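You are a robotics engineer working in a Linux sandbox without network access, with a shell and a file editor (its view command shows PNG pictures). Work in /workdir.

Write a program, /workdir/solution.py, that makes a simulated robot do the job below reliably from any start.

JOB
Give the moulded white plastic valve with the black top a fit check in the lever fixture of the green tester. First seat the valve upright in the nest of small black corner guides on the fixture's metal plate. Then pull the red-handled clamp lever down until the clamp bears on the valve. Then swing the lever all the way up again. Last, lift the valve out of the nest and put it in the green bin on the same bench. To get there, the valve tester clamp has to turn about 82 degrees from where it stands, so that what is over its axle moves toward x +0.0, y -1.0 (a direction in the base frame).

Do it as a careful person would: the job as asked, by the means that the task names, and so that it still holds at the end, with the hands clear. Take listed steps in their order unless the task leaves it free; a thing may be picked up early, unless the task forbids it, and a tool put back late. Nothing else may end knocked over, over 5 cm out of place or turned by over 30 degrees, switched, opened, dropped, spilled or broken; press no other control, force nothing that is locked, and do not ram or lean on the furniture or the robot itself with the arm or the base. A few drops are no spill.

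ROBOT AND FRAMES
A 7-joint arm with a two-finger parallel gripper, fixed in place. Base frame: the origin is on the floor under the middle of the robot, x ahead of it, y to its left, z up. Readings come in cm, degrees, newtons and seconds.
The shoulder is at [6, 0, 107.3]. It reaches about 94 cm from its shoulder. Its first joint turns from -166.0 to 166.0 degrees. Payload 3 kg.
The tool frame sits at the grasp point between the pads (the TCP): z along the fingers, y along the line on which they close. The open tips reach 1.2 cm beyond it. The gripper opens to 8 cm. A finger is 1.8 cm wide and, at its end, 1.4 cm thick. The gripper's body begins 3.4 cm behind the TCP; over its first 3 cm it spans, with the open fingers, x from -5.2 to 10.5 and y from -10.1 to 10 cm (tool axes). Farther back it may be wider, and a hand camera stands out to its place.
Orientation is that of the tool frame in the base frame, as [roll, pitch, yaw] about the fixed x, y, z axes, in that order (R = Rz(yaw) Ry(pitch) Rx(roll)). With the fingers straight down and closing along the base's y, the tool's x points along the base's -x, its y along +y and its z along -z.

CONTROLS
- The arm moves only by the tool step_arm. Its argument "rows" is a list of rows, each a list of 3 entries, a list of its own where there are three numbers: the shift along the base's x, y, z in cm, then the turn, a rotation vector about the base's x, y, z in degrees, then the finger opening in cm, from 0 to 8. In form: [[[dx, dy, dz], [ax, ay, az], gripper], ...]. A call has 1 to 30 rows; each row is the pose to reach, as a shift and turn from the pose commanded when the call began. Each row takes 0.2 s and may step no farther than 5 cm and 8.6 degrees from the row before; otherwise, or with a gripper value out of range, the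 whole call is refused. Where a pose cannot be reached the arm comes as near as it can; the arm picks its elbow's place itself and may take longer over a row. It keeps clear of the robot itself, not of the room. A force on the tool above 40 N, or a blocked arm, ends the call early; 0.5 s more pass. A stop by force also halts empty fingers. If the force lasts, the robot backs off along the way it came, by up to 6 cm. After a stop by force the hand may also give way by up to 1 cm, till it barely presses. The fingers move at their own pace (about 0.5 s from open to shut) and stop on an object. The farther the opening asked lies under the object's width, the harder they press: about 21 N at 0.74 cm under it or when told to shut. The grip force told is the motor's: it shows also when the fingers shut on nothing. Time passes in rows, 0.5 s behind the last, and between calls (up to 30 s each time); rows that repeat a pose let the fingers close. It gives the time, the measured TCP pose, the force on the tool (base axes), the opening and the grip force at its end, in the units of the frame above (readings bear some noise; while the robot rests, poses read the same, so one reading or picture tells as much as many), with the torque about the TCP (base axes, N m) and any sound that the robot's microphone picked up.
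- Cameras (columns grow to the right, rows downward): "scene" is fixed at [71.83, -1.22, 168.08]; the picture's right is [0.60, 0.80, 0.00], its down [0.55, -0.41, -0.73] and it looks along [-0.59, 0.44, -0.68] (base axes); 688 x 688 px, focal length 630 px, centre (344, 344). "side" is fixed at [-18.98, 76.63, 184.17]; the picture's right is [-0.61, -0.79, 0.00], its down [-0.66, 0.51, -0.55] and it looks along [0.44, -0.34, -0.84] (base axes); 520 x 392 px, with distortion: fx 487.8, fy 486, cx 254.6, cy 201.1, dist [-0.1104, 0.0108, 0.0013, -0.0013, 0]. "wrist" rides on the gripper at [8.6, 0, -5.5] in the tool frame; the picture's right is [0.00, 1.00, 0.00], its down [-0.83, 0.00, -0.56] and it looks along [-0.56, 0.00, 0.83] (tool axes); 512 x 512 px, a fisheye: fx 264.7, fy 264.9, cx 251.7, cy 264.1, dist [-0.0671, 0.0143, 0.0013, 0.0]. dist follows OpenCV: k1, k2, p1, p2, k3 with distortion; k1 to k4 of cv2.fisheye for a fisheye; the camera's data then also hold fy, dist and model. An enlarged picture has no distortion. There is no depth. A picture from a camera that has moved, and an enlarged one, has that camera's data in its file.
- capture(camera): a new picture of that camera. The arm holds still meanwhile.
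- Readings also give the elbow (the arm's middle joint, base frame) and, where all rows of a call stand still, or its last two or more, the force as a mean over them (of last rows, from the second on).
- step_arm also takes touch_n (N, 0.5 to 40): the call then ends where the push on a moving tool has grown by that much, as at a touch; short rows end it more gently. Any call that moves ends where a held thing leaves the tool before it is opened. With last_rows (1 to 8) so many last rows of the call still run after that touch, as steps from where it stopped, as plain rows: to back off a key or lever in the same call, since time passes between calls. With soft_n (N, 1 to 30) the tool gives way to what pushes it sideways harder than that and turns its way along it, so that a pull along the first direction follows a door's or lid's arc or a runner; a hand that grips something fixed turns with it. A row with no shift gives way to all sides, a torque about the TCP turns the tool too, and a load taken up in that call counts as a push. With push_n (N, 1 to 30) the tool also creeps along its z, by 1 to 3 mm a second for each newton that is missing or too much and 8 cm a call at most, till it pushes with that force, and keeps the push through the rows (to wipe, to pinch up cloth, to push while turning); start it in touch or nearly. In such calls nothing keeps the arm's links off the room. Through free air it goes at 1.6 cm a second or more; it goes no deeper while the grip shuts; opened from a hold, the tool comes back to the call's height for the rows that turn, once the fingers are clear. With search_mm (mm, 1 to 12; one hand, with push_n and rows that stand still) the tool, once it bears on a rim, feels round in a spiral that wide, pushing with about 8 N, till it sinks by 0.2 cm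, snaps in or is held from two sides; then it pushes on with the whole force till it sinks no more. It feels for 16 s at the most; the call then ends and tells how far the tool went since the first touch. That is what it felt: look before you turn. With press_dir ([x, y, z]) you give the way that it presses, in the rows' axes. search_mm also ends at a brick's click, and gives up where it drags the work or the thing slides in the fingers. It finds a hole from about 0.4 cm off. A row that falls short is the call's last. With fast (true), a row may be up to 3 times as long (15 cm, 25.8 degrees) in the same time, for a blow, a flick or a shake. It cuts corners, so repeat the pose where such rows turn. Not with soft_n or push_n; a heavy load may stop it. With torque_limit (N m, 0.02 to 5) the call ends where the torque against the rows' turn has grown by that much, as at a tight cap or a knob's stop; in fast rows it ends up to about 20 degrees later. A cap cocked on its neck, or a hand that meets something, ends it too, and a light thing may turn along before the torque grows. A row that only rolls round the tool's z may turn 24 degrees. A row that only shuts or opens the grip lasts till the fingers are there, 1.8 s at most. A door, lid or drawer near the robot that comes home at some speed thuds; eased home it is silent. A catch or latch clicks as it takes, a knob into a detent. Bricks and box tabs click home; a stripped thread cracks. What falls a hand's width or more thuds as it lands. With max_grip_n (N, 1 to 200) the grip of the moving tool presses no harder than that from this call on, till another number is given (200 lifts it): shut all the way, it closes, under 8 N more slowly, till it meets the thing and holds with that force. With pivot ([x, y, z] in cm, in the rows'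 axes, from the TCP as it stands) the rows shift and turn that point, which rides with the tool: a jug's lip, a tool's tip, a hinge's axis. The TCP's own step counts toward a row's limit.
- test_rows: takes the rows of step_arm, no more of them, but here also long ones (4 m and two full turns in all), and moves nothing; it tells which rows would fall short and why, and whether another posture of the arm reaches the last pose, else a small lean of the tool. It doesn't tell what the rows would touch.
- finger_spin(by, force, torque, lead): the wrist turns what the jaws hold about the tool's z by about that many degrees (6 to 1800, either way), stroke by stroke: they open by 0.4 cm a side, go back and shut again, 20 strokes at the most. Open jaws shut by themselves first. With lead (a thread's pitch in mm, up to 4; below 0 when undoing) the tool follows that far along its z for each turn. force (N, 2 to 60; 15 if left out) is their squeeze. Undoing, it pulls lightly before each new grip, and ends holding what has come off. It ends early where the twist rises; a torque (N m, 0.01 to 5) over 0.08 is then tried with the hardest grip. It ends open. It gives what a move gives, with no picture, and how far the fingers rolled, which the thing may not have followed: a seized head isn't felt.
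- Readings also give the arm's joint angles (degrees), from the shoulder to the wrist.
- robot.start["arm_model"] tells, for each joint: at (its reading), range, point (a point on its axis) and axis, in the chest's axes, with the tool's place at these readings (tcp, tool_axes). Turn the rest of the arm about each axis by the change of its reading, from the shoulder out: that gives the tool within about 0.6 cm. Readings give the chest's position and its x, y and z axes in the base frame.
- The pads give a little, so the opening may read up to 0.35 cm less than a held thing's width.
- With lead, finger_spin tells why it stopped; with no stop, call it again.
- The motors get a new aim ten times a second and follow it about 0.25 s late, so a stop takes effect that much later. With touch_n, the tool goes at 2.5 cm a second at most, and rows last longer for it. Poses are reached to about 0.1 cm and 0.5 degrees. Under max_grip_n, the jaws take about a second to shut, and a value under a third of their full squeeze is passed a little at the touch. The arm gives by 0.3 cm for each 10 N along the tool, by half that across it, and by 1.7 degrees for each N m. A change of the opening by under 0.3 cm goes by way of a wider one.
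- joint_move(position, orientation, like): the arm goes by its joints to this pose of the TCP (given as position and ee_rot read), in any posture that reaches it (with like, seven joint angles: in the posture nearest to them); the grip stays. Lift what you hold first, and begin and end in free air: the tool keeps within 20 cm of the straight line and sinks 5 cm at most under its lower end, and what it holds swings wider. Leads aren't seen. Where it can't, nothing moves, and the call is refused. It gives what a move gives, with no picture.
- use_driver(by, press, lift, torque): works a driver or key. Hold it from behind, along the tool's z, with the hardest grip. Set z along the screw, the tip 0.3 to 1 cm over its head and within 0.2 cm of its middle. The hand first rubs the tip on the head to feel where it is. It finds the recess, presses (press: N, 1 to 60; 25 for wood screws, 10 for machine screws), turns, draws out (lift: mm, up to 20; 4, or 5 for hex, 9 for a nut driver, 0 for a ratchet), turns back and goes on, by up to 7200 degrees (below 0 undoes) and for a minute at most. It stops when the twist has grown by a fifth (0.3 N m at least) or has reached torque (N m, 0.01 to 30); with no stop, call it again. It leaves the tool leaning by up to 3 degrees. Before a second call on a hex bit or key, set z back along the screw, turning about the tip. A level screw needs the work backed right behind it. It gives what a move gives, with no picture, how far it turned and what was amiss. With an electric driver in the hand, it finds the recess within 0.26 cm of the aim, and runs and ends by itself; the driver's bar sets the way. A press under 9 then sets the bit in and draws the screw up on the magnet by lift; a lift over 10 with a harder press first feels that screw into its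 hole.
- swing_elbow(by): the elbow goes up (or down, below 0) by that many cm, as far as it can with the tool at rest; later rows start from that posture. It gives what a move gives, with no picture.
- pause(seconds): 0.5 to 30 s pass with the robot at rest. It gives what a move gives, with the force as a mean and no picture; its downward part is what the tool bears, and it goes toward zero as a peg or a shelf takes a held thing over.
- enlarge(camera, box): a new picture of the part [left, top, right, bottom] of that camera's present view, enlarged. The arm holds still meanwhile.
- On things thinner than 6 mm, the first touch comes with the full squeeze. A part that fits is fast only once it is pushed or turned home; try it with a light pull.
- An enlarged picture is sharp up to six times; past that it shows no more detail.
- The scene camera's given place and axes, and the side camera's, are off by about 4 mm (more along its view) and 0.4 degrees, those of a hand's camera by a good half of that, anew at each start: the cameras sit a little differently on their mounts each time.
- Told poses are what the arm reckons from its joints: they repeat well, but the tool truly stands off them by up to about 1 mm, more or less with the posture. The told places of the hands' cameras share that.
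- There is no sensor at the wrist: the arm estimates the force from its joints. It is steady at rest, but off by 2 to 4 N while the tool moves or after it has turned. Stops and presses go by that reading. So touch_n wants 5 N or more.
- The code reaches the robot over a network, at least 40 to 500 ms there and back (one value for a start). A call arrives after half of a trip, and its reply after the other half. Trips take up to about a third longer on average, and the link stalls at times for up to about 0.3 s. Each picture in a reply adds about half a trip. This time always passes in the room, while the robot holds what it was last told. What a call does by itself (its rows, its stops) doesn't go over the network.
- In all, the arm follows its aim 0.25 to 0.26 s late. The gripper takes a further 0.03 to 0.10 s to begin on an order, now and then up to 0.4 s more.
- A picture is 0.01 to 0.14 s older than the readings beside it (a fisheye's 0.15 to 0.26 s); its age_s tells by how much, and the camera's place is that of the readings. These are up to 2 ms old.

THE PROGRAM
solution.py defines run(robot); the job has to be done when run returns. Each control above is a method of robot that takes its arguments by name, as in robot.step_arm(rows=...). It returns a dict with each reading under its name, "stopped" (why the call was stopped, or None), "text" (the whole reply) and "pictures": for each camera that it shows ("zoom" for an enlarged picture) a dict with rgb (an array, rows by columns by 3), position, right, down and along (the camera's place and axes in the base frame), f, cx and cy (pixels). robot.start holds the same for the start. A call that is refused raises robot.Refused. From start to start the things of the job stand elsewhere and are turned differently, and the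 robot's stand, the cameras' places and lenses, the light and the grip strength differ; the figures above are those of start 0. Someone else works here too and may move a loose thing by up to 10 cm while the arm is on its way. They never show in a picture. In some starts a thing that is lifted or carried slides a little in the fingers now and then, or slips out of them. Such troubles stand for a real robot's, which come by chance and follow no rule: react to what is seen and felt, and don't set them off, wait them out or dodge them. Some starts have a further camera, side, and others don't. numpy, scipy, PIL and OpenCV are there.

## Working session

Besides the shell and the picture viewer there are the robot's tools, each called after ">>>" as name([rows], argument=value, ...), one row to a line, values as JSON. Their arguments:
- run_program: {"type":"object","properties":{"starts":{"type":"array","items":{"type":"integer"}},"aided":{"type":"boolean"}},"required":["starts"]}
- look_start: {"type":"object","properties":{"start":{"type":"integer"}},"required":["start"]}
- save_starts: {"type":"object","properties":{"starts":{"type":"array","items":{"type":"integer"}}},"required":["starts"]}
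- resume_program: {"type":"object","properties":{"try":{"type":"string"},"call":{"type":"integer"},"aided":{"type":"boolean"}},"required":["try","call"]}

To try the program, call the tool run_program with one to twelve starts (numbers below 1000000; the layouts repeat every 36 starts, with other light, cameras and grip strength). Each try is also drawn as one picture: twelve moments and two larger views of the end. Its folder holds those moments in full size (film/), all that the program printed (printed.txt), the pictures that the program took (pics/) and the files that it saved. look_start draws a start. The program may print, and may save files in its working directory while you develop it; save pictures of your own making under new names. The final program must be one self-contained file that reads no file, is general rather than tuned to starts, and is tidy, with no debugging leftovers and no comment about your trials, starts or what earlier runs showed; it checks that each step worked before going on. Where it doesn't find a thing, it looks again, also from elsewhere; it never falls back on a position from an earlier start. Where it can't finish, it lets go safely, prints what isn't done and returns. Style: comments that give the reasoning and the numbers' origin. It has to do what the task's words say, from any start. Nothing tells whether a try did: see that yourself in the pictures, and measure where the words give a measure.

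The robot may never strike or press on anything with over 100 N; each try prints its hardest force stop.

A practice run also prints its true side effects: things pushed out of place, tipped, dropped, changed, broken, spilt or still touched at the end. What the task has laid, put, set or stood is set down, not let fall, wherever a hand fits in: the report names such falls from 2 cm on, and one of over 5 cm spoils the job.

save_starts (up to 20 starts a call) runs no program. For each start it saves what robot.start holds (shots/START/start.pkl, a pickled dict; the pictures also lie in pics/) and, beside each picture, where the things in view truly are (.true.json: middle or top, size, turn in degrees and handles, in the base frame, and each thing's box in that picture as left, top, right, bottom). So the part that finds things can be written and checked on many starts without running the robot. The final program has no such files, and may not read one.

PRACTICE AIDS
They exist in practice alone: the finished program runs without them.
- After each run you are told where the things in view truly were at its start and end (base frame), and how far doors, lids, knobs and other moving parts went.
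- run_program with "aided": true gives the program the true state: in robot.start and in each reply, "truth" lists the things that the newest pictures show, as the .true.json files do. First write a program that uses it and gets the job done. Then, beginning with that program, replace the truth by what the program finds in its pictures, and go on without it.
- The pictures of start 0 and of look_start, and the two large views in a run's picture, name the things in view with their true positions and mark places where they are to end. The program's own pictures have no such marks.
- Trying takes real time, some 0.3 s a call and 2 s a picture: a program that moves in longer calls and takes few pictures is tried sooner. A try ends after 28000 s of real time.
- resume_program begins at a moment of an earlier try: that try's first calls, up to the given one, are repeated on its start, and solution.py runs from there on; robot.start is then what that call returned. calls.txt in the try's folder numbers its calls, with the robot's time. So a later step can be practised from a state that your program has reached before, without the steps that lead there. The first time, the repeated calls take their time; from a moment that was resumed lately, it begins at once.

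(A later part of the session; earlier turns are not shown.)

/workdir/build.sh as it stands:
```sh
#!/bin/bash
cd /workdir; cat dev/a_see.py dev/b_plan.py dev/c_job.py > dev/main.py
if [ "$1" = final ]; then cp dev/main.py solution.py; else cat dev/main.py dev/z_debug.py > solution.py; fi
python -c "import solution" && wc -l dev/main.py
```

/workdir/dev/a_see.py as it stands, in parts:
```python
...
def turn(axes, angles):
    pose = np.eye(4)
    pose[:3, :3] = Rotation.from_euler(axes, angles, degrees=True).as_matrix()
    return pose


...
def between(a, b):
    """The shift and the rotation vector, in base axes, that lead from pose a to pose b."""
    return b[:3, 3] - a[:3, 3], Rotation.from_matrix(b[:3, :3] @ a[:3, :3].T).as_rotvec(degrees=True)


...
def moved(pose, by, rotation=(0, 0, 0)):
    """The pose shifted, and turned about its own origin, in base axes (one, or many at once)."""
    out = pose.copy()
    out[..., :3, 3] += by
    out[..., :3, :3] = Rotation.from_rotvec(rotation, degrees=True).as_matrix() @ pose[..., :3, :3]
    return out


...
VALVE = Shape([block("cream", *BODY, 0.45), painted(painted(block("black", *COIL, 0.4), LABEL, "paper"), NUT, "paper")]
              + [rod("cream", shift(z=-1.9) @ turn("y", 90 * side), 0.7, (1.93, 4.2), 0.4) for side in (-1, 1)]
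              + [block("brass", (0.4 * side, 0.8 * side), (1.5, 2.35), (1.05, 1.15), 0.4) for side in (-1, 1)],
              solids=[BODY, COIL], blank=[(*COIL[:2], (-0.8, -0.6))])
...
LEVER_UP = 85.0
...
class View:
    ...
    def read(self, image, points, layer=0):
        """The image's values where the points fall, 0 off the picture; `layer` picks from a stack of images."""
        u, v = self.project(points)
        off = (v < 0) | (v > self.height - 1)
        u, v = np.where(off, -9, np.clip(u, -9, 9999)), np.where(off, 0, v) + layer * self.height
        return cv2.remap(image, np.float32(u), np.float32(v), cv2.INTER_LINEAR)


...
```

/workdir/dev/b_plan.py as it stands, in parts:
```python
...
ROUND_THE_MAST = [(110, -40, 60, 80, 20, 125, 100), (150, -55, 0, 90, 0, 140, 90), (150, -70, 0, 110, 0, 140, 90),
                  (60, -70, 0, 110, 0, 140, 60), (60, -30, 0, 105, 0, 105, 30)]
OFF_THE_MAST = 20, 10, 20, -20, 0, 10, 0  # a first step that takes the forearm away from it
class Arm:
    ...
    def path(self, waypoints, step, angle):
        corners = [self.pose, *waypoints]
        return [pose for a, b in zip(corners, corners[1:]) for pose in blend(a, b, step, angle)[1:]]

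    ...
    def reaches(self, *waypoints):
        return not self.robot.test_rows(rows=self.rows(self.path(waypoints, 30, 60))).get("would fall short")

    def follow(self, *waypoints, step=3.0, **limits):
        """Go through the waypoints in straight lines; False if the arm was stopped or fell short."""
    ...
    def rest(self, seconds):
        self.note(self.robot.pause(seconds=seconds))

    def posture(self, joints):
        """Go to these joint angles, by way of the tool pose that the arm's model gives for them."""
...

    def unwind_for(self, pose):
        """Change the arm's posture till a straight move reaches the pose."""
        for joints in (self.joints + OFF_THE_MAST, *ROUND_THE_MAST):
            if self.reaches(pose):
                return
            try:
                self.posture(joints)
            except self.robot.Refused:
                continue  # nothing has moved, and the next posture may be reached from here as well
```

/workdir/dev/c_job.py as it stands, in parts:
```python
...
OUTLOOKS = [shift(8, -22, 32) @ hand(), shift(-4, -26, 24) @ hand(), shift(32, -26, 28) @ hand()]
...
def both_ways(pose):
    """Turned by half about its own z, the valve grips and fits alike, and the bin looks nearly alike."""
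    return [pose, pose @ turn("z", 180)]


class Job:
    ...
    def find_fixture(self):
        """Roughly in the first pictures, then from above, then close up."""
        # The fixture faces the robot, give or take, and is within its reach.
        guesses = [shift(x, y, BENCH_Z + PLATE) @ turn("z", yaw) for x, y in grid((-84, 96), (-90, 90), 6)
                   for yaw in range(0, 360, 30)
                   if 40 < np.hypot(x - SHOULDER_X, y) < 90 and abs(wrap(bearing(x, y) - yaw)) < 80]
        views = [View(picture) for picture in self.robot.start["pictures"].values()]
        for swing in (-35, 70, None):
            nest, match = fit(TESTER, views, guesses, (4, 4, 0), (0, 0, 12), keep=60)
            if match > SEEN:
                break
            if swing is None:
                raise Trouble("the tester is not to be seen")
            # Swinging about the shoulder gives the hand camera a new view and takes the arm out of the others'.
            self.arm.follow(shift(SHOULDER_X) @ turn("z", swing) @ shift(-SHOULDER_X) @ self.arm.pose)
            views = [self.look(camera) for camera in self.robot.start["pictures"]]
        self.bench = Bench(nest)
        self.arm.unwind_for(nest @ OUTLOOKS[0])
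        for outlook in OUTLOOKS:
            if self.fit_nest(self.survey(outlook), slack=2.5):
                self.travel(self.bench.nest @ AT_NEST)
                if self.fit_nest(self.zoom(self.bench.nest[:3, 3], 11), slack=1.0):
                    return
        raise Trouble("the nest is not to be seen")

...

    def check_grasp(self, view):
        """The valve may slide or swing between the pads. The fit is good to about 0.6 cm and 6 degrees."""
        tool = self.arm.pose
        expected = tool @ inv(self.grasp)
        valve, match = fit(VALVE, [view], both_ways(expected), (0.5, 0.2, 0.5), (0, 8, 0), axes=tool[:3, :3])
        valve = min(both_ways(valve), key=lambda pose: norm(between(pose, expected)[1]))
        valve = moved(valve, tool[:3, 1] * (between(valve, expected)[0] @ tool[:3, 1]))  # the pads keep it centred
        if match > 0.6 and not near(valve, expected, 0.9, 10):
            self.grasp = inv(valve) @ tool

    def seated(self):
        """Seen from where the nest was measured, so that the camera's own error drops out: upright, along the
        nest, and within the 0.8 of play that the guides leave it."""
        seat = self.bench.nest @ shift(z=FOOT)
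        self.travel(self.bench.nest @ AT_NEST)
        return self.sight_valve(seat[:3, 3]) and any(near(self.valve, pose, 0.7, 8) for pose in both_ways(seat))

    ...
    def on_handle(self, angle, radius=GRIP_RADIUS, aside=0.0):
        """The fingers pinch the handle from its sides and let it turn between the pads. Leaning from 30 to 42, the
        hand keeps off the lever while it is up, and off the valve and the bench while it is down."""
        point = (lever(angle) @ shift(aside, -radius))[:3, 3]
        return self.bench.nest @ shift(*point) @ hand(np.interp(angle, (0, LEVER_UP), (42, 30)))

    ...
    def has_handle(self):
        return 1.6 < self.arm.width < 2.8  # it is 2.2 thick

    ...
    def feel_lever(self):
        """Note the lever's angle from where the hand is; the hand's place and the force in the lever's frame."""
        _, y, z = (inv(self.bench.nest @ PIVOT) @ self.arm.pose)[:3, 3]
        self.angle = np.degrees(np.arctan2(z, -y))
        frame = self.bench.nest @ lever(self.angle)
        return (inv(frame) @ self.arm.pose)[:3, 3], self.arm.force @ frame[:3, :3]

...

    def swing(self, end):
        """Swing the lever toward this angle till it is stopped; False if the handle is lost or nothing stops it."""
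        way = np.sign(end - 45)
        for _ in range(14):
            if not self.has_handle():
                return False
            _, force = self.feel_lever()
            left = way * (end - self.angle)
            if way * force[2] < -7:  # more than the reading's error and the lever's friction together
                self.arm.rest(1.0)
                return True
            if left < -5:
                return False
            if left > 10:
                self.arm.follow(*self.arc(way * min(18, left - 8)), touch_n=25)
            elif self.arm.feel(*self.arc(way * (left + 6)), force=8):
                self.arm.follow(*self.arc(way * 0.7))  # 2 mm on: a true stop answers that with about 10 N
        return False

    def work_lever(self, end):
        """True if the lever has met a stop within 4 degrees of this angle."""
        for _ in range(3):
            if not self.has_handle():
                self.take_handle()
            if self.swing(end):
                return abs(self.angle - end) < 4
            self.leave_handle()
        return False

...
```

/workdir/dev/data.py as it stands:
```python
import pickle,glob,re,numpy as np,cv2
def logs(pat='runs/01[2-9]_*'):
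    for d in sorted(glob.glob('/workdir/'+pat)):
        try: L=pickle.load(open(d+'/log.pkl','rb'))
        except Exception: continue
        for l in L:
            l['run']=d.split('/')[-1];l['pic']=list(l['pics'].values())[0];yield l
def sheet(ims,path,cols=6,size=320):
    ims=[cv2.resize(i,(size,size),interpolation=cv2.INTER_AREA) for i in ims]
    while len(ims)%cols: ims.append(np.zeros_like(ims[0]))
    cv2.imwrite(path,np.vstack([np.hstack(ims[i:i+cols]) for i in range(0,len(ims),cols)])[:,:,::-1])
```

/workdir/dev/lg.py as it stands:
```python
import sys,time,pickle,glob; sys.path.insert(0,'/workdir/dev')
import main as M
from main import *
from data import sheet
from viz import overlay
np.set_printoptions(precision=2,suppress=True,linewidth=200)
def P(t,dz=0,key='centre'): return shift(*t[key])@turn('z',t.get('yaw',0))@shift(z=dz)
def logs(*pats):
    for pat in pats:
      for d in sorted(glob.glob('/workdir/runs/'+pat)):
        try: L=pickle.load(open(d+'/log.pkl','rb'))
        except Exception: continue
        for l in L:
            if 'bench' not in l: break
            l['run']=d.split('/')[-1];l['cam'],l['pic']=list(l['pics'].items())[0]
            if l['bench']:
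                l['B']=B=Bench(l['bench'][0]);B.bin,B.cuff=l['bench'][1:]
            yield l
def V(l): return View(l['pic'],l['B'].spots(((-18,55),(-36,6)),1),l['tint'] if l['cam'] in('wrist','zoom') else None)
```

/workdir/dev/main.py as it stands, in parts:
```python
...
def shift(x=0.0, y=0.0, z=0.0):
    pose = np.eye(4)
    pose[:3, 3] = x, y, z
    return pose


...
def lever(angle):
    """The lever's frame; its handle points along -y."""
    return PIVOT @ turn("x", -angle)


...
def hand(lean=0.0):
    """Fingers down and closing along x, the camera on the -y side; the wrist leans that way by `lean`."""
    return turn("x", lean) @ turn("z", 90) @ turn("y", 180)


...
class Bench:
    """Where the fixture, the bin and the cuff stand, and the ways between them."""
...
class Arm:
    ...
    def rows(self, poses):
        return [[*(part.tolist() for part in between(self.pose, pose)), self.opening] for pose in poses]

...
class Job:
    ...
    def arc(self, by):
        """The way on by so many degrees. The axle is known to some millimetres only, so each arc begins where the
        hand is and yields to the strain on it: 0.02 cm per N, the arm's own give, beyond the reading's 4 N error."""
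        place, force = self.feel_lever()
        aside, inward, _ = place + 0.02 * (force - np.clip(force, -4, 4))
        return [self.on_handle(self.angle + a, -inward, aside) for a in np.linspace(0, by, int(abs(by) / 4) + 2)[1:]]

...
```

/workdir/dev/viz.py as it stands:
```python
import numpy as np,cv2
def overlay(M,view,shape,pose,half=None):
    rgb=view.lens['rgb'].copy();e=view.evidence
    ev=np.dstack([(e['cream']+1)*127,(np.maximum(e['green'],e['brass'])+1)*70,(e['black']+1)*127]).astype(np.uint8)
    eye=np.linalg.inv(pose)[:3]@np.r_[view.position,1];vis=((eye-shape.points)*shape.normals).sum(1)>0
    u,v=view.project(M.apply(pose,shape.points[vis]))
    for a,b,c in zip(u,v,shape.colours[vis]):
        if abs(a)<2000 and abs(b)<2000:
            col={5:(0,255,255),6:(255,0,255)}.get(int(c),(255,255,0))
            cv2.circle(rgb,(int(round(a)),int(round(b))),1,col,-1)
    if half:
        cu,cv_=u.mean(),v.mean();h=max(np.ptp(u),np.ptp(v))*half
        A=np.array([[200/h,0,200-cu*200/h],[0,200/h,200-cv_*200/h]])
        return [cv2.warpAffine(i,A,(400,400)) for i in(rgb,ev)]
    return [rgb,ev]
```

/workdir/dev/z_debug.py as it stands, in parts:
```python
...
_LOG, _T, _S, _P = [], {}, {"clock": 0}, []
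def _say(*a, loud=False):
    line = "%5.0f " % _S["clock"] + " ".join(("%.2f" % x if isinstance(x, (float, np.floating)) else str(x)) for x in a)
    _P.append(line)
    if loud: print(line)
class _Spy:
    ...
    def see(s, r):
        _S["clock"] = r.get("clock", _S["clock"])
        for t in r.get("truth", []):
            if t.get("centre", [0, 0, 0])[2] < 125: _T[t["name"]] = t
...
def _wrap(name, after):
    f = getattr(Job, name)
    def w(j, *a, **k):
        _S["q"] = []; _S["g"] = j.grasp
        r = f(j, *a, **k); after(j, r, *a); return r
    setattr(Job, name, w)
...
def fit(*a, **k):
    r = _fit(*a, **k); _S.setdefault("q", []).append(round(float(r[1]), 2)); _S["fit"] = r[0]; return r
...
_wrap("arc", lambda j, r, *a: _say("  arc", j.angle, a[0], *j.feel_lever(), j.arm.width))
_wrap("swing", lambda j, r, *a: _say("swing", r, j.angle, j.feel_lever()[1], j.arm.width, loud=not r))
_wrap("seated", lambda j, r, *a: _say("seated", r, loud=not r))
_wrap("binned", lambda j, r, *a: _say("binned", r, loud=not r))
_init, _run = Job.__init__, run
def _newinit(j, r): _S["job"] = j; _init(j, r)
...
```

```bash
cd /workdir && sed -n 38,48p runs/016_start79/calls.txt | cut -c1-220; python - <<'E'
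import sys; sys.path.insert(0,'dev')
from lg import *
ims=[]
for l in logs('016_start24'):
    if l['tag']=='carry' and l['cam']=='wrist' and round(l['clock']) in (196,211,92):
        G=P(l['T']['solenoid valve']) if l['clock']<200 and l['clock']>100 else l['tool']@inv(l['grasp'])
        ims+=overlay(M,V(l),VALVE,G,.7)
sheet(ims,'pics/m.png',6,300)
E
```

```text
38 75.9 s capture
39 80.4 s step_arm
40 82.7 s step_arm
41 85.8 s step_arm
42 88.9 s step_arm
43 92.2 s step_arm
44 95.3 s step_arm
45 96.5 s step_arm
46 97.5 s step_arm
47 98.6 s step_arm
48 99.7 s step_arm
```

View /workdir/pics/m.png

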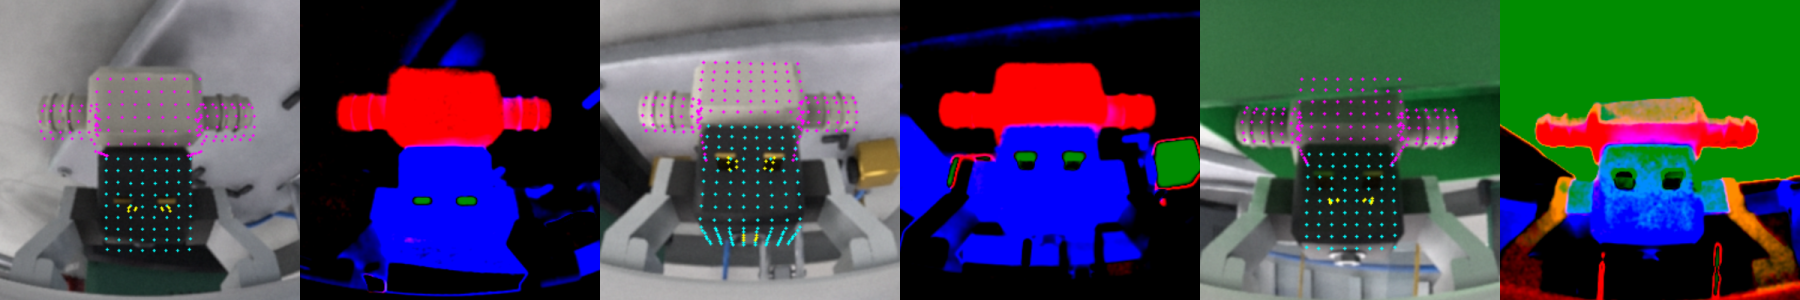

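View /workdir/runs/016_start79/film.png

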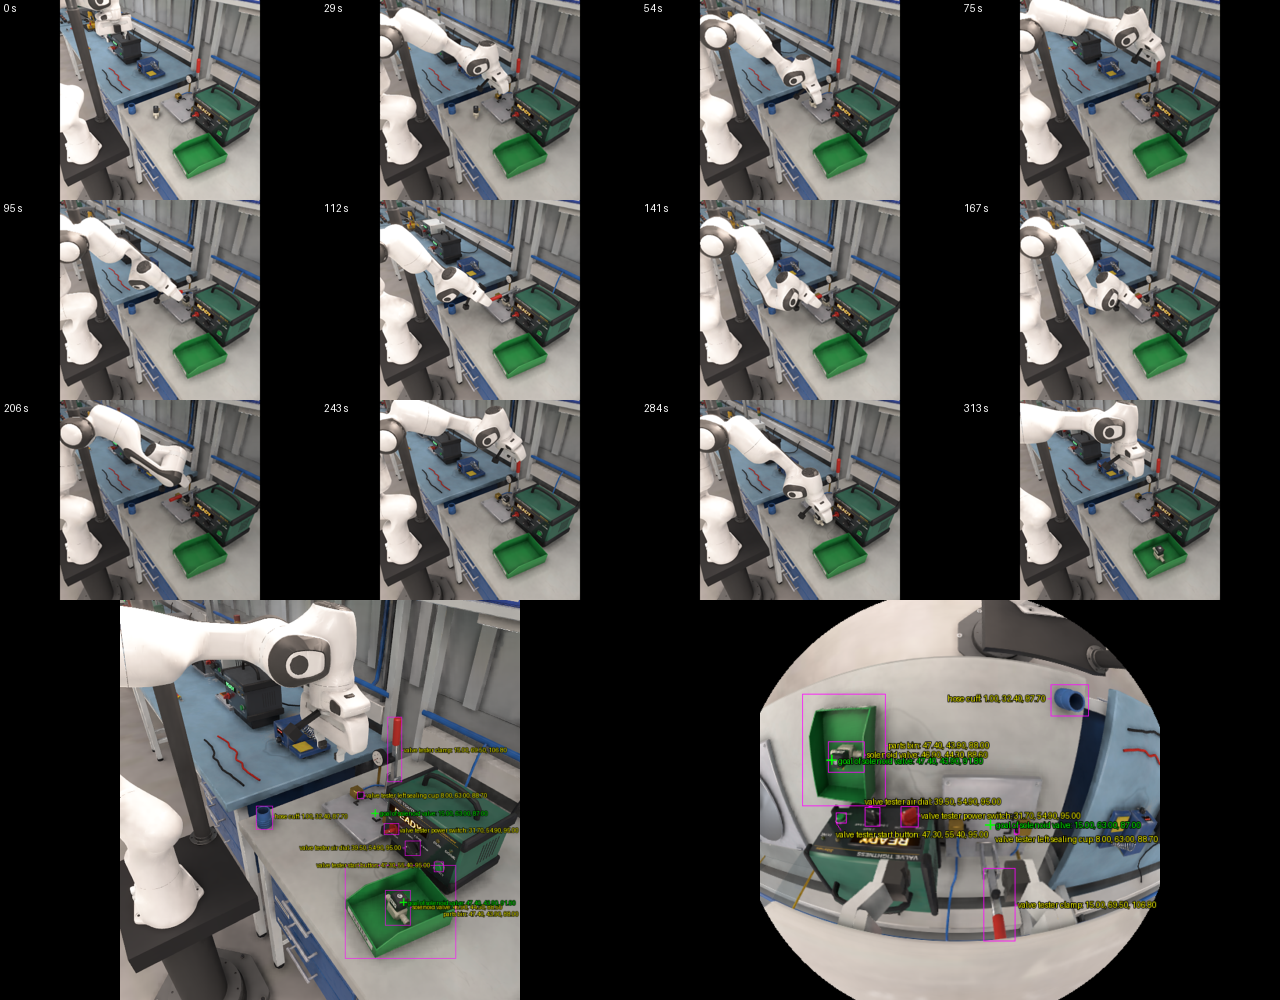

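```bash
cd /workdir && cp dev/main.py solution.py && cat >> solution.py <<'E'

def run(robot):
    j = Job.__new__(Job); j.robot = robot; j.arm = a = Arm(robot); a.opening = 0
    j.bench = Bench(shift(14.8, 63.1, 87)); print(a.joints, robot.start["elbow"])
    r = robot.test_rows(rows=a.rows(j.arc(-12))); print(r["text"][:400])
    for lean in (20, 26, 32, 36):
        p = [j.bench.nest @ shift(*(lever(x) @ shift(0, -18.3))[:3, 3]) @ hand(lean) for x in (10, 5, 0, -4)]
        print(lean, robot.test_rows(rows=a.rows(p)).get("would fall short"))
E
```

```text
(no output)
```

>>> resume_program(try="016_start79", call=48)

```text
start 79: the program ran to its end; ended at 101 s after 5 calls; force stops 0; side effects: tightness clamp is still touched; picture: runs/017_start79/film.png
truly, at the start (base frame, cm): solenoid valve middle [11.2, 43.1, 88.3], turned -31.0 degrees; valve tester nest top [15.0, 63.0, 87.0], turned 0.0 degrees; valve tester clamp middle [15.0, 69.5, 106.8], turned to 85.0 degrees (shut -3.0, open 85.0); parts bin middle [47.4, 43.9, 88.0], turned -9.0 degrees; hose cuff middle [1.0, 32.4, 87.7], turned 90.0 degrees; cable offcut middle [-41.0, 34.1, 85.4]; cable offcut middle [-41.0, 41.0, 85.4]
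truly, at the end (base frame, cm): solenoid valve middle [14.9, 62.9, 90.3], turned 0.0 degrees; valve tester nest top [15.0, 63.0, 87.0], turned 0.0 degrees; valve tester clamp middle [15.0, 59.6, 97.6], turned to 9.4 degrees (shut -3.0, open 85.0); parts bin middle [47.4, 43.9, 88.0], turned -9.0 degrees; valve tester right sealing cup middle [22.0, 63.0, 88.7], slid to -0.0 (shut 0.0, open 2.6); valve tester left sealing cup middle [8.0, 63.0, 88.7], slid to -0.0 (shut 0.0, open 2.6); valve tester power switch middle [31.7, 54.9, 95.0], turned to 90.0 degrees (shut 0.0, open 90.0); valve tester air dial middle [39.5, 54.9, 95.0], turned to 0.0 degrees (shut 0.0, open 120.0); hose cuff middle [1.0, 32.4, 87.7], turned 90.0 degrees; valve tester start button middle [47.3, 55.4, 95.0], slid to -0.0 (shut 0.0, open 0.4); valve bench top drawer middle [26.0, 47.3, 67.3], slid to 0.0 (shut 0.0, open 38.2)
truly, parts that move: valve tester clamp turns from -3 (shut) to 85 (open) degrees: 85 at the start, 9.3 to 85 on the way, 9.4 at the end; valve tester power switch turns from 0 (shut) to 90 (open) degrees: 90 at the start, 90 to 90 on the way, 90 at the end; valve tester air dial turns from 0 (shut) to 120 (open) degrees: 0 at the start, 0 to 0 on the way, 0 at the end; valve tester start button slides from 0 (shut) to 4 (open) mm: -0 at the start, -0 to -0 on the way, -0 at the end; valve tester left sealing cup slides from 0 (shut) to 26 (open) mm: -0 at the start, -0 to -0 on the way, -0 at the end; valve bench top drawer slides from 0 (shut) to 382 (open) mm: 0 at the start, 0 to 0 on the way, 0 at the end; valve bench middle drawer slides from 0 (shut) to 382 (open) mm: 0 at the start, 0 to 0 on the way, 0 at the end; valve tester right sealing cup slides from 0 (shut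) to 26 (open) mm: -0 at the start, -0 to -0 on the way, -0 at the end
[164.9 -10.2 -83.6 152.1  11.1 -11.  -24.1] [12.69, 6.7, 138.6]
would fall short: row 1, 2, 3, 4 (row 1: joint 1 at its end (1 is at the shoulder); short by 1.0 cm and 1.0 degrees; another posture of the arm reaches the last pose)
20 None
26 None
32 row 3 (row 3: joint 1 at its end (1 is at the shoulder); short by 1.4 cm and 0.0 degrees; another posture of the arm reaches the last pose)
36 row 2, 3, 4 (row 2: joint 1 at its end (1 is at the shoulder); short by 0.5 cm and 0.0 degrees; another posture of the arm reaches the last pose)
```

```bash
cd /workdir && python - <<'E'
s=open('dev/b_plan.py').read()
a=s.index('    def unwind_for(self, pose):')
s=s[:a]+'''    def unwind(self):
        for joints in (self.joints + OFF_THE_MAST, *ROUND_THE_MAST):
            try:
                self.posture(joints)
            except self.robot.Refused:
                continue  # nothing has moved, and the next posture may be reached from here as well

'''
open('dev/b_plan.py','w').write(s)
s=open('dev/c_job.py').read()
s=s.replace('''        self.arm.unwind_for(nest @ OUTLOOKS[0])
''','''        if not self.arm.reaches(nest @ OUTLOOKS[0]):
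            self.arm.unwind()
''')
a=s.index('    def check_grasp(self, view):');b=s.index('    def seated(self):')
s=s[:a]+'''    def check_grasp(self, view):
        """The valve may slide or swing between the pads. Its coil is as dark as they are, which blunts the fit, so
        a change is believed only if it matches clearly better than any shift within the camera's own error."""
        tool = self.arm.pose
        expected = tool @ inv(self.grasp)
        _, to_beat = fit(VALVE, [view], both_ways(expected), (0.1, 0.1, 0.1), (0, 0, 0), rounds=6)
        valve, match = fit(VALVE, [view], both_ways(expected), (0.5, 0.2, 0.5), (0, 8, 0), axes=tool[:3, :3])
        if match > max(0.7, to_beat + 0.1):
            valve = min(both_ways(valve), key=lambda pose: norm(between(pose, expected)[1]))
            aside = between(valve, expected)[0] @ tool[:3, 1]  # the pads keep it centred between them
            self.grasp = inv(moved(valve, aside * tool[:3, 1])) @ tool

'''+s[b:]
s=s.replace('''Leaning from 30 to 42, the
        hand keeps off the lever while it is up, and off the valve and the bench while it is down."""''','''While the lever is up, a
        lean of 30 keeps the wrist from under the shelf; less of it, lower down, folds the arm less."""''')
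s=s.replace("(0, LEVER_UP), (42, 30)","(0, LEVER_UP), (22, 30)")
a=s.index('    def swing(self, end):');b=s.index('    def work_lever(self, end):')
s=s[:a]+'''    def swing(self, end):
        """Swing the lever toward this angle till it is stopped; False if the handle is lost or nothing stops it."""
        way = np.sign(end - LEVER_UP / 2)
        for _ in range(25):
            _, force = self.feel_lever()
            left = way * (end - self.angle)
            if not self.has_handle() or left < -5:
                return False
            if way * force[2] < -8:  # more than the reading's error and the lever's friction together
                self.arm.rest(1.0)
                return True
            # The last 3 degrees go one at a time: against a stop, each adds about 7 N.
            self.arm.follow(*self.arc(way * np.clip(left - 3, 1, 18)), touch_n=25)
        return False

'''+s[b:]
open('dev/c_job.py','w').write(s)
s=open('dev/z_debug.py').read()
s=s.replace('_init, _run =','''_follow = Arm.follow
def _f(a, *w, **k):
    r = _follow(a, *w, **k)
    if not r and not a.stopped: _say("SHORT", a.joints.round(), _S["text"][:0], between(a.pose, w[-1])[0], loud=True)
    return r
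Arm.follow = _f
_wrap("survey", lambda j, r, *a: _say("joints", j.arm.joints.round()))
_init, _run =''').replace('''_S["clock"] = r.get("clock", _S["clock"])''','''_S["clock"] = r.get("clock", _S["clock"]); _S["text"] = r.get("text", "")''').replace('j.feel_lever()[1], j.arm.width, loud','j.feel_lever()[1], j.arm.width, j.arm.joints.round(), loud')
open('dev/z_debug.py','w').write(s)
E
./build.sh; cat > dev/e6.py <<'E'
import sys; sys.path.insert(0,'dev')
from lg import *
class A: pass
n=0
for l in logs(*sys.argv[1:]):
    if l['tag'] in('carry','check_grasp') and l['cam']=='wrist' and l['T']['solenoid valve']['tilt']<2:
        G=P(l['T']['solenoid valve']);v=V(l);out=[]
        G=min(both_ways(G),key=lambda p:norm(between(p,l['tool']@inv(l['grasp']))[1]))
        for name,D in(('0',np.eye(4)),('z1',shift(z=-1)),('x1',shift(x=1)),('r15',turn('y',15)),('r-15',turn('y',-15))):
            j=Job.__new__(Job);j.arm=A();j.arm.pose=l['tool'];j.grasp=g=inv(G)@l['tool']@inv(D)
            j.check_grasp(v);d,r=between(G,l['tool']@inv(j.grasp));out.append('%s %s%.1f/%2.0f'%(name,'*' if j.grasp is not g else ' ',norm(d),norm(r)))
        print(l['run'],round(l['clock']),' | '.join(out))
E
python dev/e6.py '015_*' '016_*'
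```

```text
956 dev/main.py
015_start2 44 0  0.0/ 0 | z1 *0.6/ 1 | x1 *0.3/ 1 | r15 *0.3/ 1 | r-15 *0.3/ 1
015_start2 47 0  0.0/ 0 | z1 *0.6/ 0 | x1 *0.5/ 0 | r15 *0.6/ 0 | r-15 *0.6/ 0
015_start2 117 0  0.0/ 0 | z1 *0.3/ 2 | x1 *0.2/ 2 | r15 *0.3/ 2 | r-15 *0.2/ 2
015_start2 121 0  0.0/ 0 | z1 *0.6/ 0 | x1 *0.6/ 0 | r15 *0.6/ 0 | r-15 *0.6/ 0
015_start71 66 0  0.0/ 0 | z1 *0.2/ 3 | x1 *0.2/ 4 | r15 *0.3/ 3 | r-15 *0.2/ 3
015_start71 100 0  0.0/ 0 | z1 *0.4/ 4 | x1 *0.4/ 4 | r15 *0.4/ 4 | r-15 *0.5/ 7
016_start24 40 0  0.0/ 0 | z1 *0.3/ 3 | x1 *0.3/ 3 | r15 *0.3/ 3 | r-15 *0.3/ 3
016_start24 103 0  0.0/ 0 | z1 *0.4/ 0 | x1 *0.4/ 0 | r15 *0.4/ 1 | r-15 *0.4/ 1
016_start24 196 0  0.0/ 0 | z1 *0.2/ 1 | x1 *0.1/ 1 | r15 *0.2/ 1 | r-15 *0.3/ 1
016_start79 54 0  0.0/ 0 | z1 *0.4/ 3 | x1 *0.5/ 3 | r15 *0.4/ 3 | r-15 *0.5/ 3
016_start79 59 0  0.0/ 0 | z1 *0.2/ 2 | x1 *0.2/ 2 | r15 *0.2/ 2 | r-15 *0.2/ 3
016_start79 276 0  0.0/ 0 | z1 *0.4/ 3 | x1 *0.4/ 3 | r15 *0.4/ 3 | r-15 *0.4/ 3
016_start79 283 0  0.0/ 0 | z1 *0.2/ 1 | x1 *0.2/ 1 | r15 *0.2/ 1 | r-15 *0.2/ 1
016_start79 290 0  0.0/ 0 | z1 *0.3/ 3 | x1 *0.3/ 3 | r15 *0.2/ 3 | r-15 *0.2/ 3
016_start79 295 0  0.0/ 0 | z1 *0.3/ 3 | x1 *0.2/ 3 | r15 *0.3/ 3 | r-15 *0.3/ 3
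```

>>> run_program(starts=[25,26,71,4,21,33], aided=true)

```text
start 25: the program ran to its end; ended at 5 s after 3 calls; force stops 0; side effects: none; picture: runs/018_start25/film.png
truly, at the start (base frame, cm): solenoid valve middle [3.4, 38.0, 88.3], turned -164.0 degrees; valve tester nest top [15.0, 63.0, 87.0], turned 0.0 degrees; valve tester clamp middle [15.0, 69.5, 106.8], turned to 85.0 degrees (shut -3.0, open 85.0); parts bin middle [35.6, 40.1, 88.0], turned -150.0 degrees; hose cuff middle [1.0, 31.8, 87.7], turned 90.0 degrees; cable offcut middle [-41.0, 34.1, 85.4]; cable offcut middle [-41.0, 41.0, 85.4]
truly, at the end (base frame, cm): solenoid valve middle [3.4, 38.0, 88.3], turned -164.0 degrees; valve tester nest top [15.0, 63.0, 87.0], turned 0.0 degrees; valve tester clamp middle [15.0, 69.5, 106.8], turned to 85.0 degrees (shut -3.0, open 85.0); parts bin middle [35.6, 40.1, 88.0], turned -150.0 degrees; hose cuff middle [1.0, 31.8, 87.7], turned 90.0 degrees; cable offcut middle [-41.0, 34.1, 85.4]; cable offcut middle [-41.0, 41.0, 85.4]
truly, parts that move: valve tester clamp turns from -3 (shut) to 85 (open) degrees: 85 at the start, 85 to 85 on the way, 85 at the end
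Stopped: 8.01 is not a number from 0 to 8. Not done: seat the valve in the nest; pull the clamp down on it; swing the lever up; put the valve in the bin.
    5 SHORT [ 61. -36.  48. 115.  25.  91. 103.]  [-0. -0.  7.]

start 26: the program ran to its end; ended at 6 s after 3 calls; force stops 0; side effects: none; picture: runs/018_start26/film.png
truly, at the start (base frame, cm): solenoid valve middle [14.6, 30.1, 88.3], turned -129.0 degrees; valve tester nest top [20.0, 63.0, 87.0], turned 0.0 degrees; valve tester clamp middle [20.0, 69.5, 106.8], turned to 85.0 degrees (shut -3.0, open 85.0); parts bin middle [68.9, 45.9, 88.0], turned 150.0 degrees
truly, at the end (base frame, cm): solenoid valve middle [14.6, 30.1, 88.3], turned -129.0 degrees; valve tester nest top [20.0, 63.0, 87.0], turned 0.0 degrees; valve tester clamp middle [20.0, 69.5, 106.8], turned to 85.0 degrees (shut -3.0, open 85.0); parts bin middle [68.9, 45.9, 88.0], turned 150.0 degrees
truly, parts that move: valve tester clamp turns from -3 (shut) to 85 (open) degrees: 85 at the start, 85 to 85 on the way, 85 at the end
Stopped: 8.01 is not a number from 0 to 8. Not done: seat the valve in the nest; pull the clamp down on it; swing the lever up; put the valve in the bin.

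start 71: the program ran to its end; ended at 234 s after 119 calls; force stops 0; side effects: none; picture: runs/018_start71/film.png
truly, at the start (base frame, cm): solenoid valve middle [10.8, 29.6, 88.3], turned 161.0 degrees; valve tester nest top [15.0, 63.0, 87.0], turned 0.0 degrees; valve tester clamp middle [15.0, 69.5, 106.8], turned to 85.0 degrees (shut -3.0, open 85.0); parts bin middle [51.5, 35.4, 88.0], turned 111.0 degrees; hose cuff middle [1.0, 33.3, 87.7], turned 90.0 degrees
truly, at the end (base frame, cm): solenoid valve middle [51.5, 35.6, 88.6], turned -69.0 degrees; valve tester nest top [15.0, 63.0, 87.0], turned 0.0 degrees; valve tester clamp middle [15.0, 69.5, 106.8], turned to 85.0 degrees (shut -3.0, open 85.0); parts bin middle [51.5, 35.4, 88.0], turned 111.0 degrees; valve tester power switch middle [31.7, 54.9, 95.0], turned to 90.0 degrees (shut 0.0, open 90.0); valve tester air dial middle [39.5, 54.9, 95.0], turned to 0.0 degrees (shut 0.0, open 120.0); valve tester start button middle [47.3, 55.4, 95.0], slid to -0.0 (shut 0.0, open 0.4); hose cuff middle [1.0, 33.3, 87.7], turned 90.0 degrees; valve tester left sealing cup middle [8.0, 63.0, 88.7], slid to -0.0 (shut 0.0, open 2.6)
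truly, parts that move: valve tester clamp turns from -3 (shut) to 85 (open) degrees: 85 at the start, -0.7 to 85 on the way, 85 at the end; valve tester power switch turns from 0 (shut) to 90 (open) degrees: 90 at the start, 90 to 90 on the way, 90 at the end; valve tester air dial turns from 0 (shut) to 120 (open) degrees: 0 at the start, 0 to 0 on the way, 0 at the end; valve tester right sealing cup slides from 0 (shut) to 26 (open) mm: -0 at the start, -0 to -0 on the way, -0 at the end; valve tester start button slides from 0 (shut) to 4 (open) mm: -0 at the start, -0 to -0 on the way, -0 at the end; valve tester left sealing cup slides from 0 (shut) to 26 (open) mm: -0 at the start, -0 to -0 on the way, -0 at the end; valve bench top drawer slides from 0 (shut) to 382 (open) mm: 0 at the start, 0 to 0 on the way, 0 at the end; valve bench middle drawer slides from 0 (shut) to 382 (open) mm: 0 at the start, 0 to 0 on the way, 0 at the end
   34 loose [0.97, 0.9] bin [ 36.6 -27.5  -2. ] yaw 112 tilt 0 err [0.4 0.4] 1 cuff [-14.  -29.8] MOVED

start 4: the program ran to its end; ended at 189 s after 106 calls; force stops 0; side effects: none; picture: runs/018_start4/film.png
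truly, at the start (base frame, cm): solenoid valve middle [33.2, 20.6, 88.3], turned -129.0 degrees; valve tester nest top [62.2, 26.9, 87.0], turned -45.0 degrees; valve tester clamp middle [66.8, 31.4, 106.8], turned to 85.0 degrees (shut -3.0, open 85.0); parts bin middle [49.6, 3.0, 88.0], turned -94.0 degrees
truly, at the end (base frame, cm): solenoid valve middle [49.7, 2.9, 88.6], turned -95.0 degrees; valve tester nest top [62.2, 26.9, 87.0], turned -45.0 degrees; valve tester clamp middle [66.8, 31.4, 106.8], turned to 85.0 degrees (shut -3.0, open 85.0); parts bin middle [49.6, 3.0, 88.0], turned -95.0 degrees; valve tester power switch middle [68.3, 9.3, 95.0], turned to 90.0 degrees (shut 0.0, open 90.0); valve tester air dial middle [73.8, 3.8, 95.0], turned to 0.0 degrees (shut 0.0, open 120.0); hose cuff middle [38.6, 15.1, 87.7], turned 45.0 degrees; valve tester start button middle [79.7, -1.3, 95.0], slid to -0.0 (shut 0.0, open 0.4); valve tester right sealing cup middle [67.2, 21.9, 88.7], slid to -0.0 (shut 0.0, open 2.6); valve tester left sealing cup middle [57.3, 31.8, 88.7], slid to -0.0 (shut 0.0, open 2.6)
truly, parts that move: valve tester clamp turns from -3 (shut) to 85 (open) degrees: 85 at the start, -0.7 to 85 on the way, 85 at the end; valve tester power switch turns from 0 (shut) to 90 (open) degrees: 90 at the start, 90 to 90 on the way, 90 at the end; valve tester air dial turns from 0 (shut) to 120 (open) degrees: 0 at the start, 0 to 0 on the way, 0 at the end; valve tester right sealing cup slides from 0 (shut) to 26 (open) mm: -0 at the start, -0 to -0 on the way, -0 at the end; valve tester start button slides from 0 (shut) to 4 (open) mm: -0 at the start, -0 to -0 on the way, -0 at the end; valve tester left sealing cup slides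 from 0 (shut) to 26 (open) mm: -0 at the start, -0 to -0 on the way, -0 at the end; valve bench top drawer slides from 0 (shut) to 382 (open) mm: 0 at the start, 0 to 0 on the way, 0 at the end; solder station heat knob turns from 0 (shut) to 270 (open) degrees: 0 at the start, 0 to 0 on the way, 0 at the end
   41 loose [0.72] bin [ 11.4 -26.6  -2. ] yaw 40 tilt 0 err [ 2.  -3.2] 89 cuff [ -8.2 -24.9] MOVED
   46 loose [0.07, 0.34] bin [ 11.4 -26.6  -2. ] yaw 40 tilt 0 err [ 2.  -3.2] 89 cuff [-20.8  -6.4] MOVED
  128 loose [0.93, 0.84] bin [  8.  -25.7  -2. ] yaw -50 tilt 0 err [ 0.2 -0.1] -1 cuff [ -8.1 -24.9] MOVED
  146 STOP stopped in row 10: the held thing left the tool; the command [55.3 19.4 94.6]
  146 carry False 0.00 [  0.2 -10.2   7.6] ya [0.7 1.5 0.4]

start 21: the program ran to its end; ended at 210 s after 109 calls; force stops 0; side effects: none; picture: runs/018_start21/film.png
truly, at the start (base frame, cm): solenoid valve middle [7.6, 29.4, 88.3], turned 117.0 degrees; valve tester nest top [25.0, 63.0, 87.0], turned 0.0 degrees; valve tester clamp middle [25.0, 69.5, 106.8], turned to 85.0 degrees (shut -3.0, open 85.0); parts bin middle [43.8, 38.4, 88.0], turned 110.0 degrees; solder station heat knob middle [-29.8, 59.0, 87.8], turned to 0.0 degrees (shut 0.0, open 270.0); cable offcut middle [-31.0, 41.0, 85.4]; solder station middle [-25.0, 67.2, 91.8], turned 0.0 degrees; hose cuff middle [6.8, 38.0, 87.7], turned 90.0 degrees; cable offcut middle [-31.0, 34.1, 85.4]
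truly, at the end (base frame, cm): solenoid valve middle [43.6, 38.2, 88.6], turned 170.0 degrees; valve tester nest top [25.0, 63.0, 87.0], turned 0.0 degrees; valve tester clamp middle [25.0, 69.5, 106.8], turned to 85.0 degrees (shut -3.0, open 85.0); parts bin middle [43.8, 38.4, 88.0], turned 110.0 degrees; valve tester power switch middle [41.7, 54.9, 95.0], turned to 90.0 degrees (shut 0.0, open 90.0); valve tester air dial middle [49.5, 54.9, 95.0], turned to 0.0 degrees (shut 0.0, open 120.0); valve tester start button middle [57.3, 55.4, 95.0], slid to -0.0 (shut 0.0, open 0.4); valve tester right sealing cup middle [32.0, 63.0, 88.7], slid to -0.0 (shut 0.0, open 2.6); valve tester left sealing cup middle [18.0, 63.0, 88.7], slid to -0.0 (shut 0.0, open 2.6); hose cuff middle [6.8, 38.0, 87.7], turned 90.0 degrees
truly, parts that move: valve tester clamp turns from -3 (shut) to 85 (open) degrees: 85 at the start, -0.7 to 85 on the way, 85 at the end; solder station heat knob turns from 0 (shut) to 270 (open) degrees: 0 at the start, 0 to 0 on the way, 0 at the end; valve tester left sealing cup slides from 0 (shut) to 26 (open) mm: -0 at the start, -0 to -0 on the way, -0 at the end; valve tester power switch turns from 0 (shut) to 90 (open) degrees: 90 at the start, 90 to 90 on the way, 90 at the end; valve tester right sealing cup slides from 0 (shut) to 26 (open) mm: -0 at the start, -0 to -0 on the way, -0 at the end; valve tester air dial turns from 0 (shut) to 120 (open) degrees: 0 at the start, 0 to 0 on the way, 0 at the end; valve tester start button slides from 0 (shut) to 4 (open) mm: -0 at the start, -0 to -0 on the way, -0 at the end; valve bench top drawer slides from 0 (shut) to 382 (open) mm: 0 at the start, 0 to 0 on the way, 0 at the end
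   47 STOP stopped in row 10: the held thing left the tool; the command [15.9 33.5 93.5]
   47 carry False 0.00 [ -9.1 -29.9   6.5] ya [-1.1  0.6 -2.3]
   83 loose [0.22, 0.36] bin [ 19.2 -24.8  -2. ] yaw 110 tilt 0 err [0.4 0.3] 0 cuff [-21.5 -11. ] MOVED
  166 loose [0.96, 0.99] bin [ 18.8 -24.7  -2. ] yaw 110 tilt 0 err [-0.   0.4] 0 cuff [-18.4 -25.1] MOVED

start 33: the program ran to its end; ended at 169 s after 99 calls; force stops 0; side effects: none; picture: runs/018_start33/film.png
truly, at the start (base frame, cm): solenoid valve middle [40.7, 7.7, 88.3], turned -119.0 degrees; valve tester nest top [58.7, 23.3, 87.0], turned -45.0 degrees; valve tester clamp middle [63.3, 27.9, 106.8], turned to 85.0 degrees (shut -3.0, open 85.0); parts bin middle [61.1, -19.2, 88.0], turned -140.0 degrees
truly, at the end (base frame, cm): solenoid valve middle [60.9, -19.2, 88.6], turned -81.0 degrees; valve tester nest top [58.7, 23.3, 87.0], turned -45.0 degrees; valve tester clamp middle [63.3, 27.9, 106.8], turned to 85.0 degrees (shut -3.0, open 85.0); parts bin middle [61.1, -19.2, 88.0], turned -140.0 degrees; valve tester power switch middle [64.8, 5.8, 95.0], turned to 90.0 degrees (shut 0.0, open 90.0); valve tester air dial middle [70.3, 0.3, 95.0], turned to 0.0 degrees (shut 0.0, open 120.0); valve tester start button middle [76.2, -4.9, 95.0], slid to -0.0 (shut 0.0, open 0.4); valve tester right sealing cup middle [63.6, 18.4, 88.7], slid to -0.0 (shut 0.0, open 2.6); hose cuff middle [26.9, 11.4, 87.7], turned 45.0 degrees; valve tester left sealing cup middle [53.8, 28.3, 88.7], slid to -0.0 (shut 0.0, open 2.6)
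truly, parts that move: valve tester clamp turns from -3 (shut) to 85 (open) degrees: 85 at the start, -0.7 to 85 on the way, 85 at the end; valve tester power switch turns from 0 (shut) to 90 (open) degrees: 90 at the start, 90 to 90 on the way, 90 at the end; valve tester air dial turns from 0 (shut) to 120 (open) degrees: 0 at the start, 0 to 0 on the way, 0 at the end; valve tester right sealing cup slides from 0 (shut) to 26 (open) mm: -0 at the start, -0 to -0 on the way, -0 at the end; valve tester start button slides from 0 (shut) to 4 (open) mm: -0 at the start, -0 to -0 on the way, -0 at the end; valve tester left sealing cup slides from 0 (shut) to 26 (open) mm: -0 at the start, -0 to -0 on the way, -0 at the end; valve bench middle drawer slides from 0 (shut) to 382 (open) mm: 0 at the start, 0 to 0 on the way, 0 at the end
```

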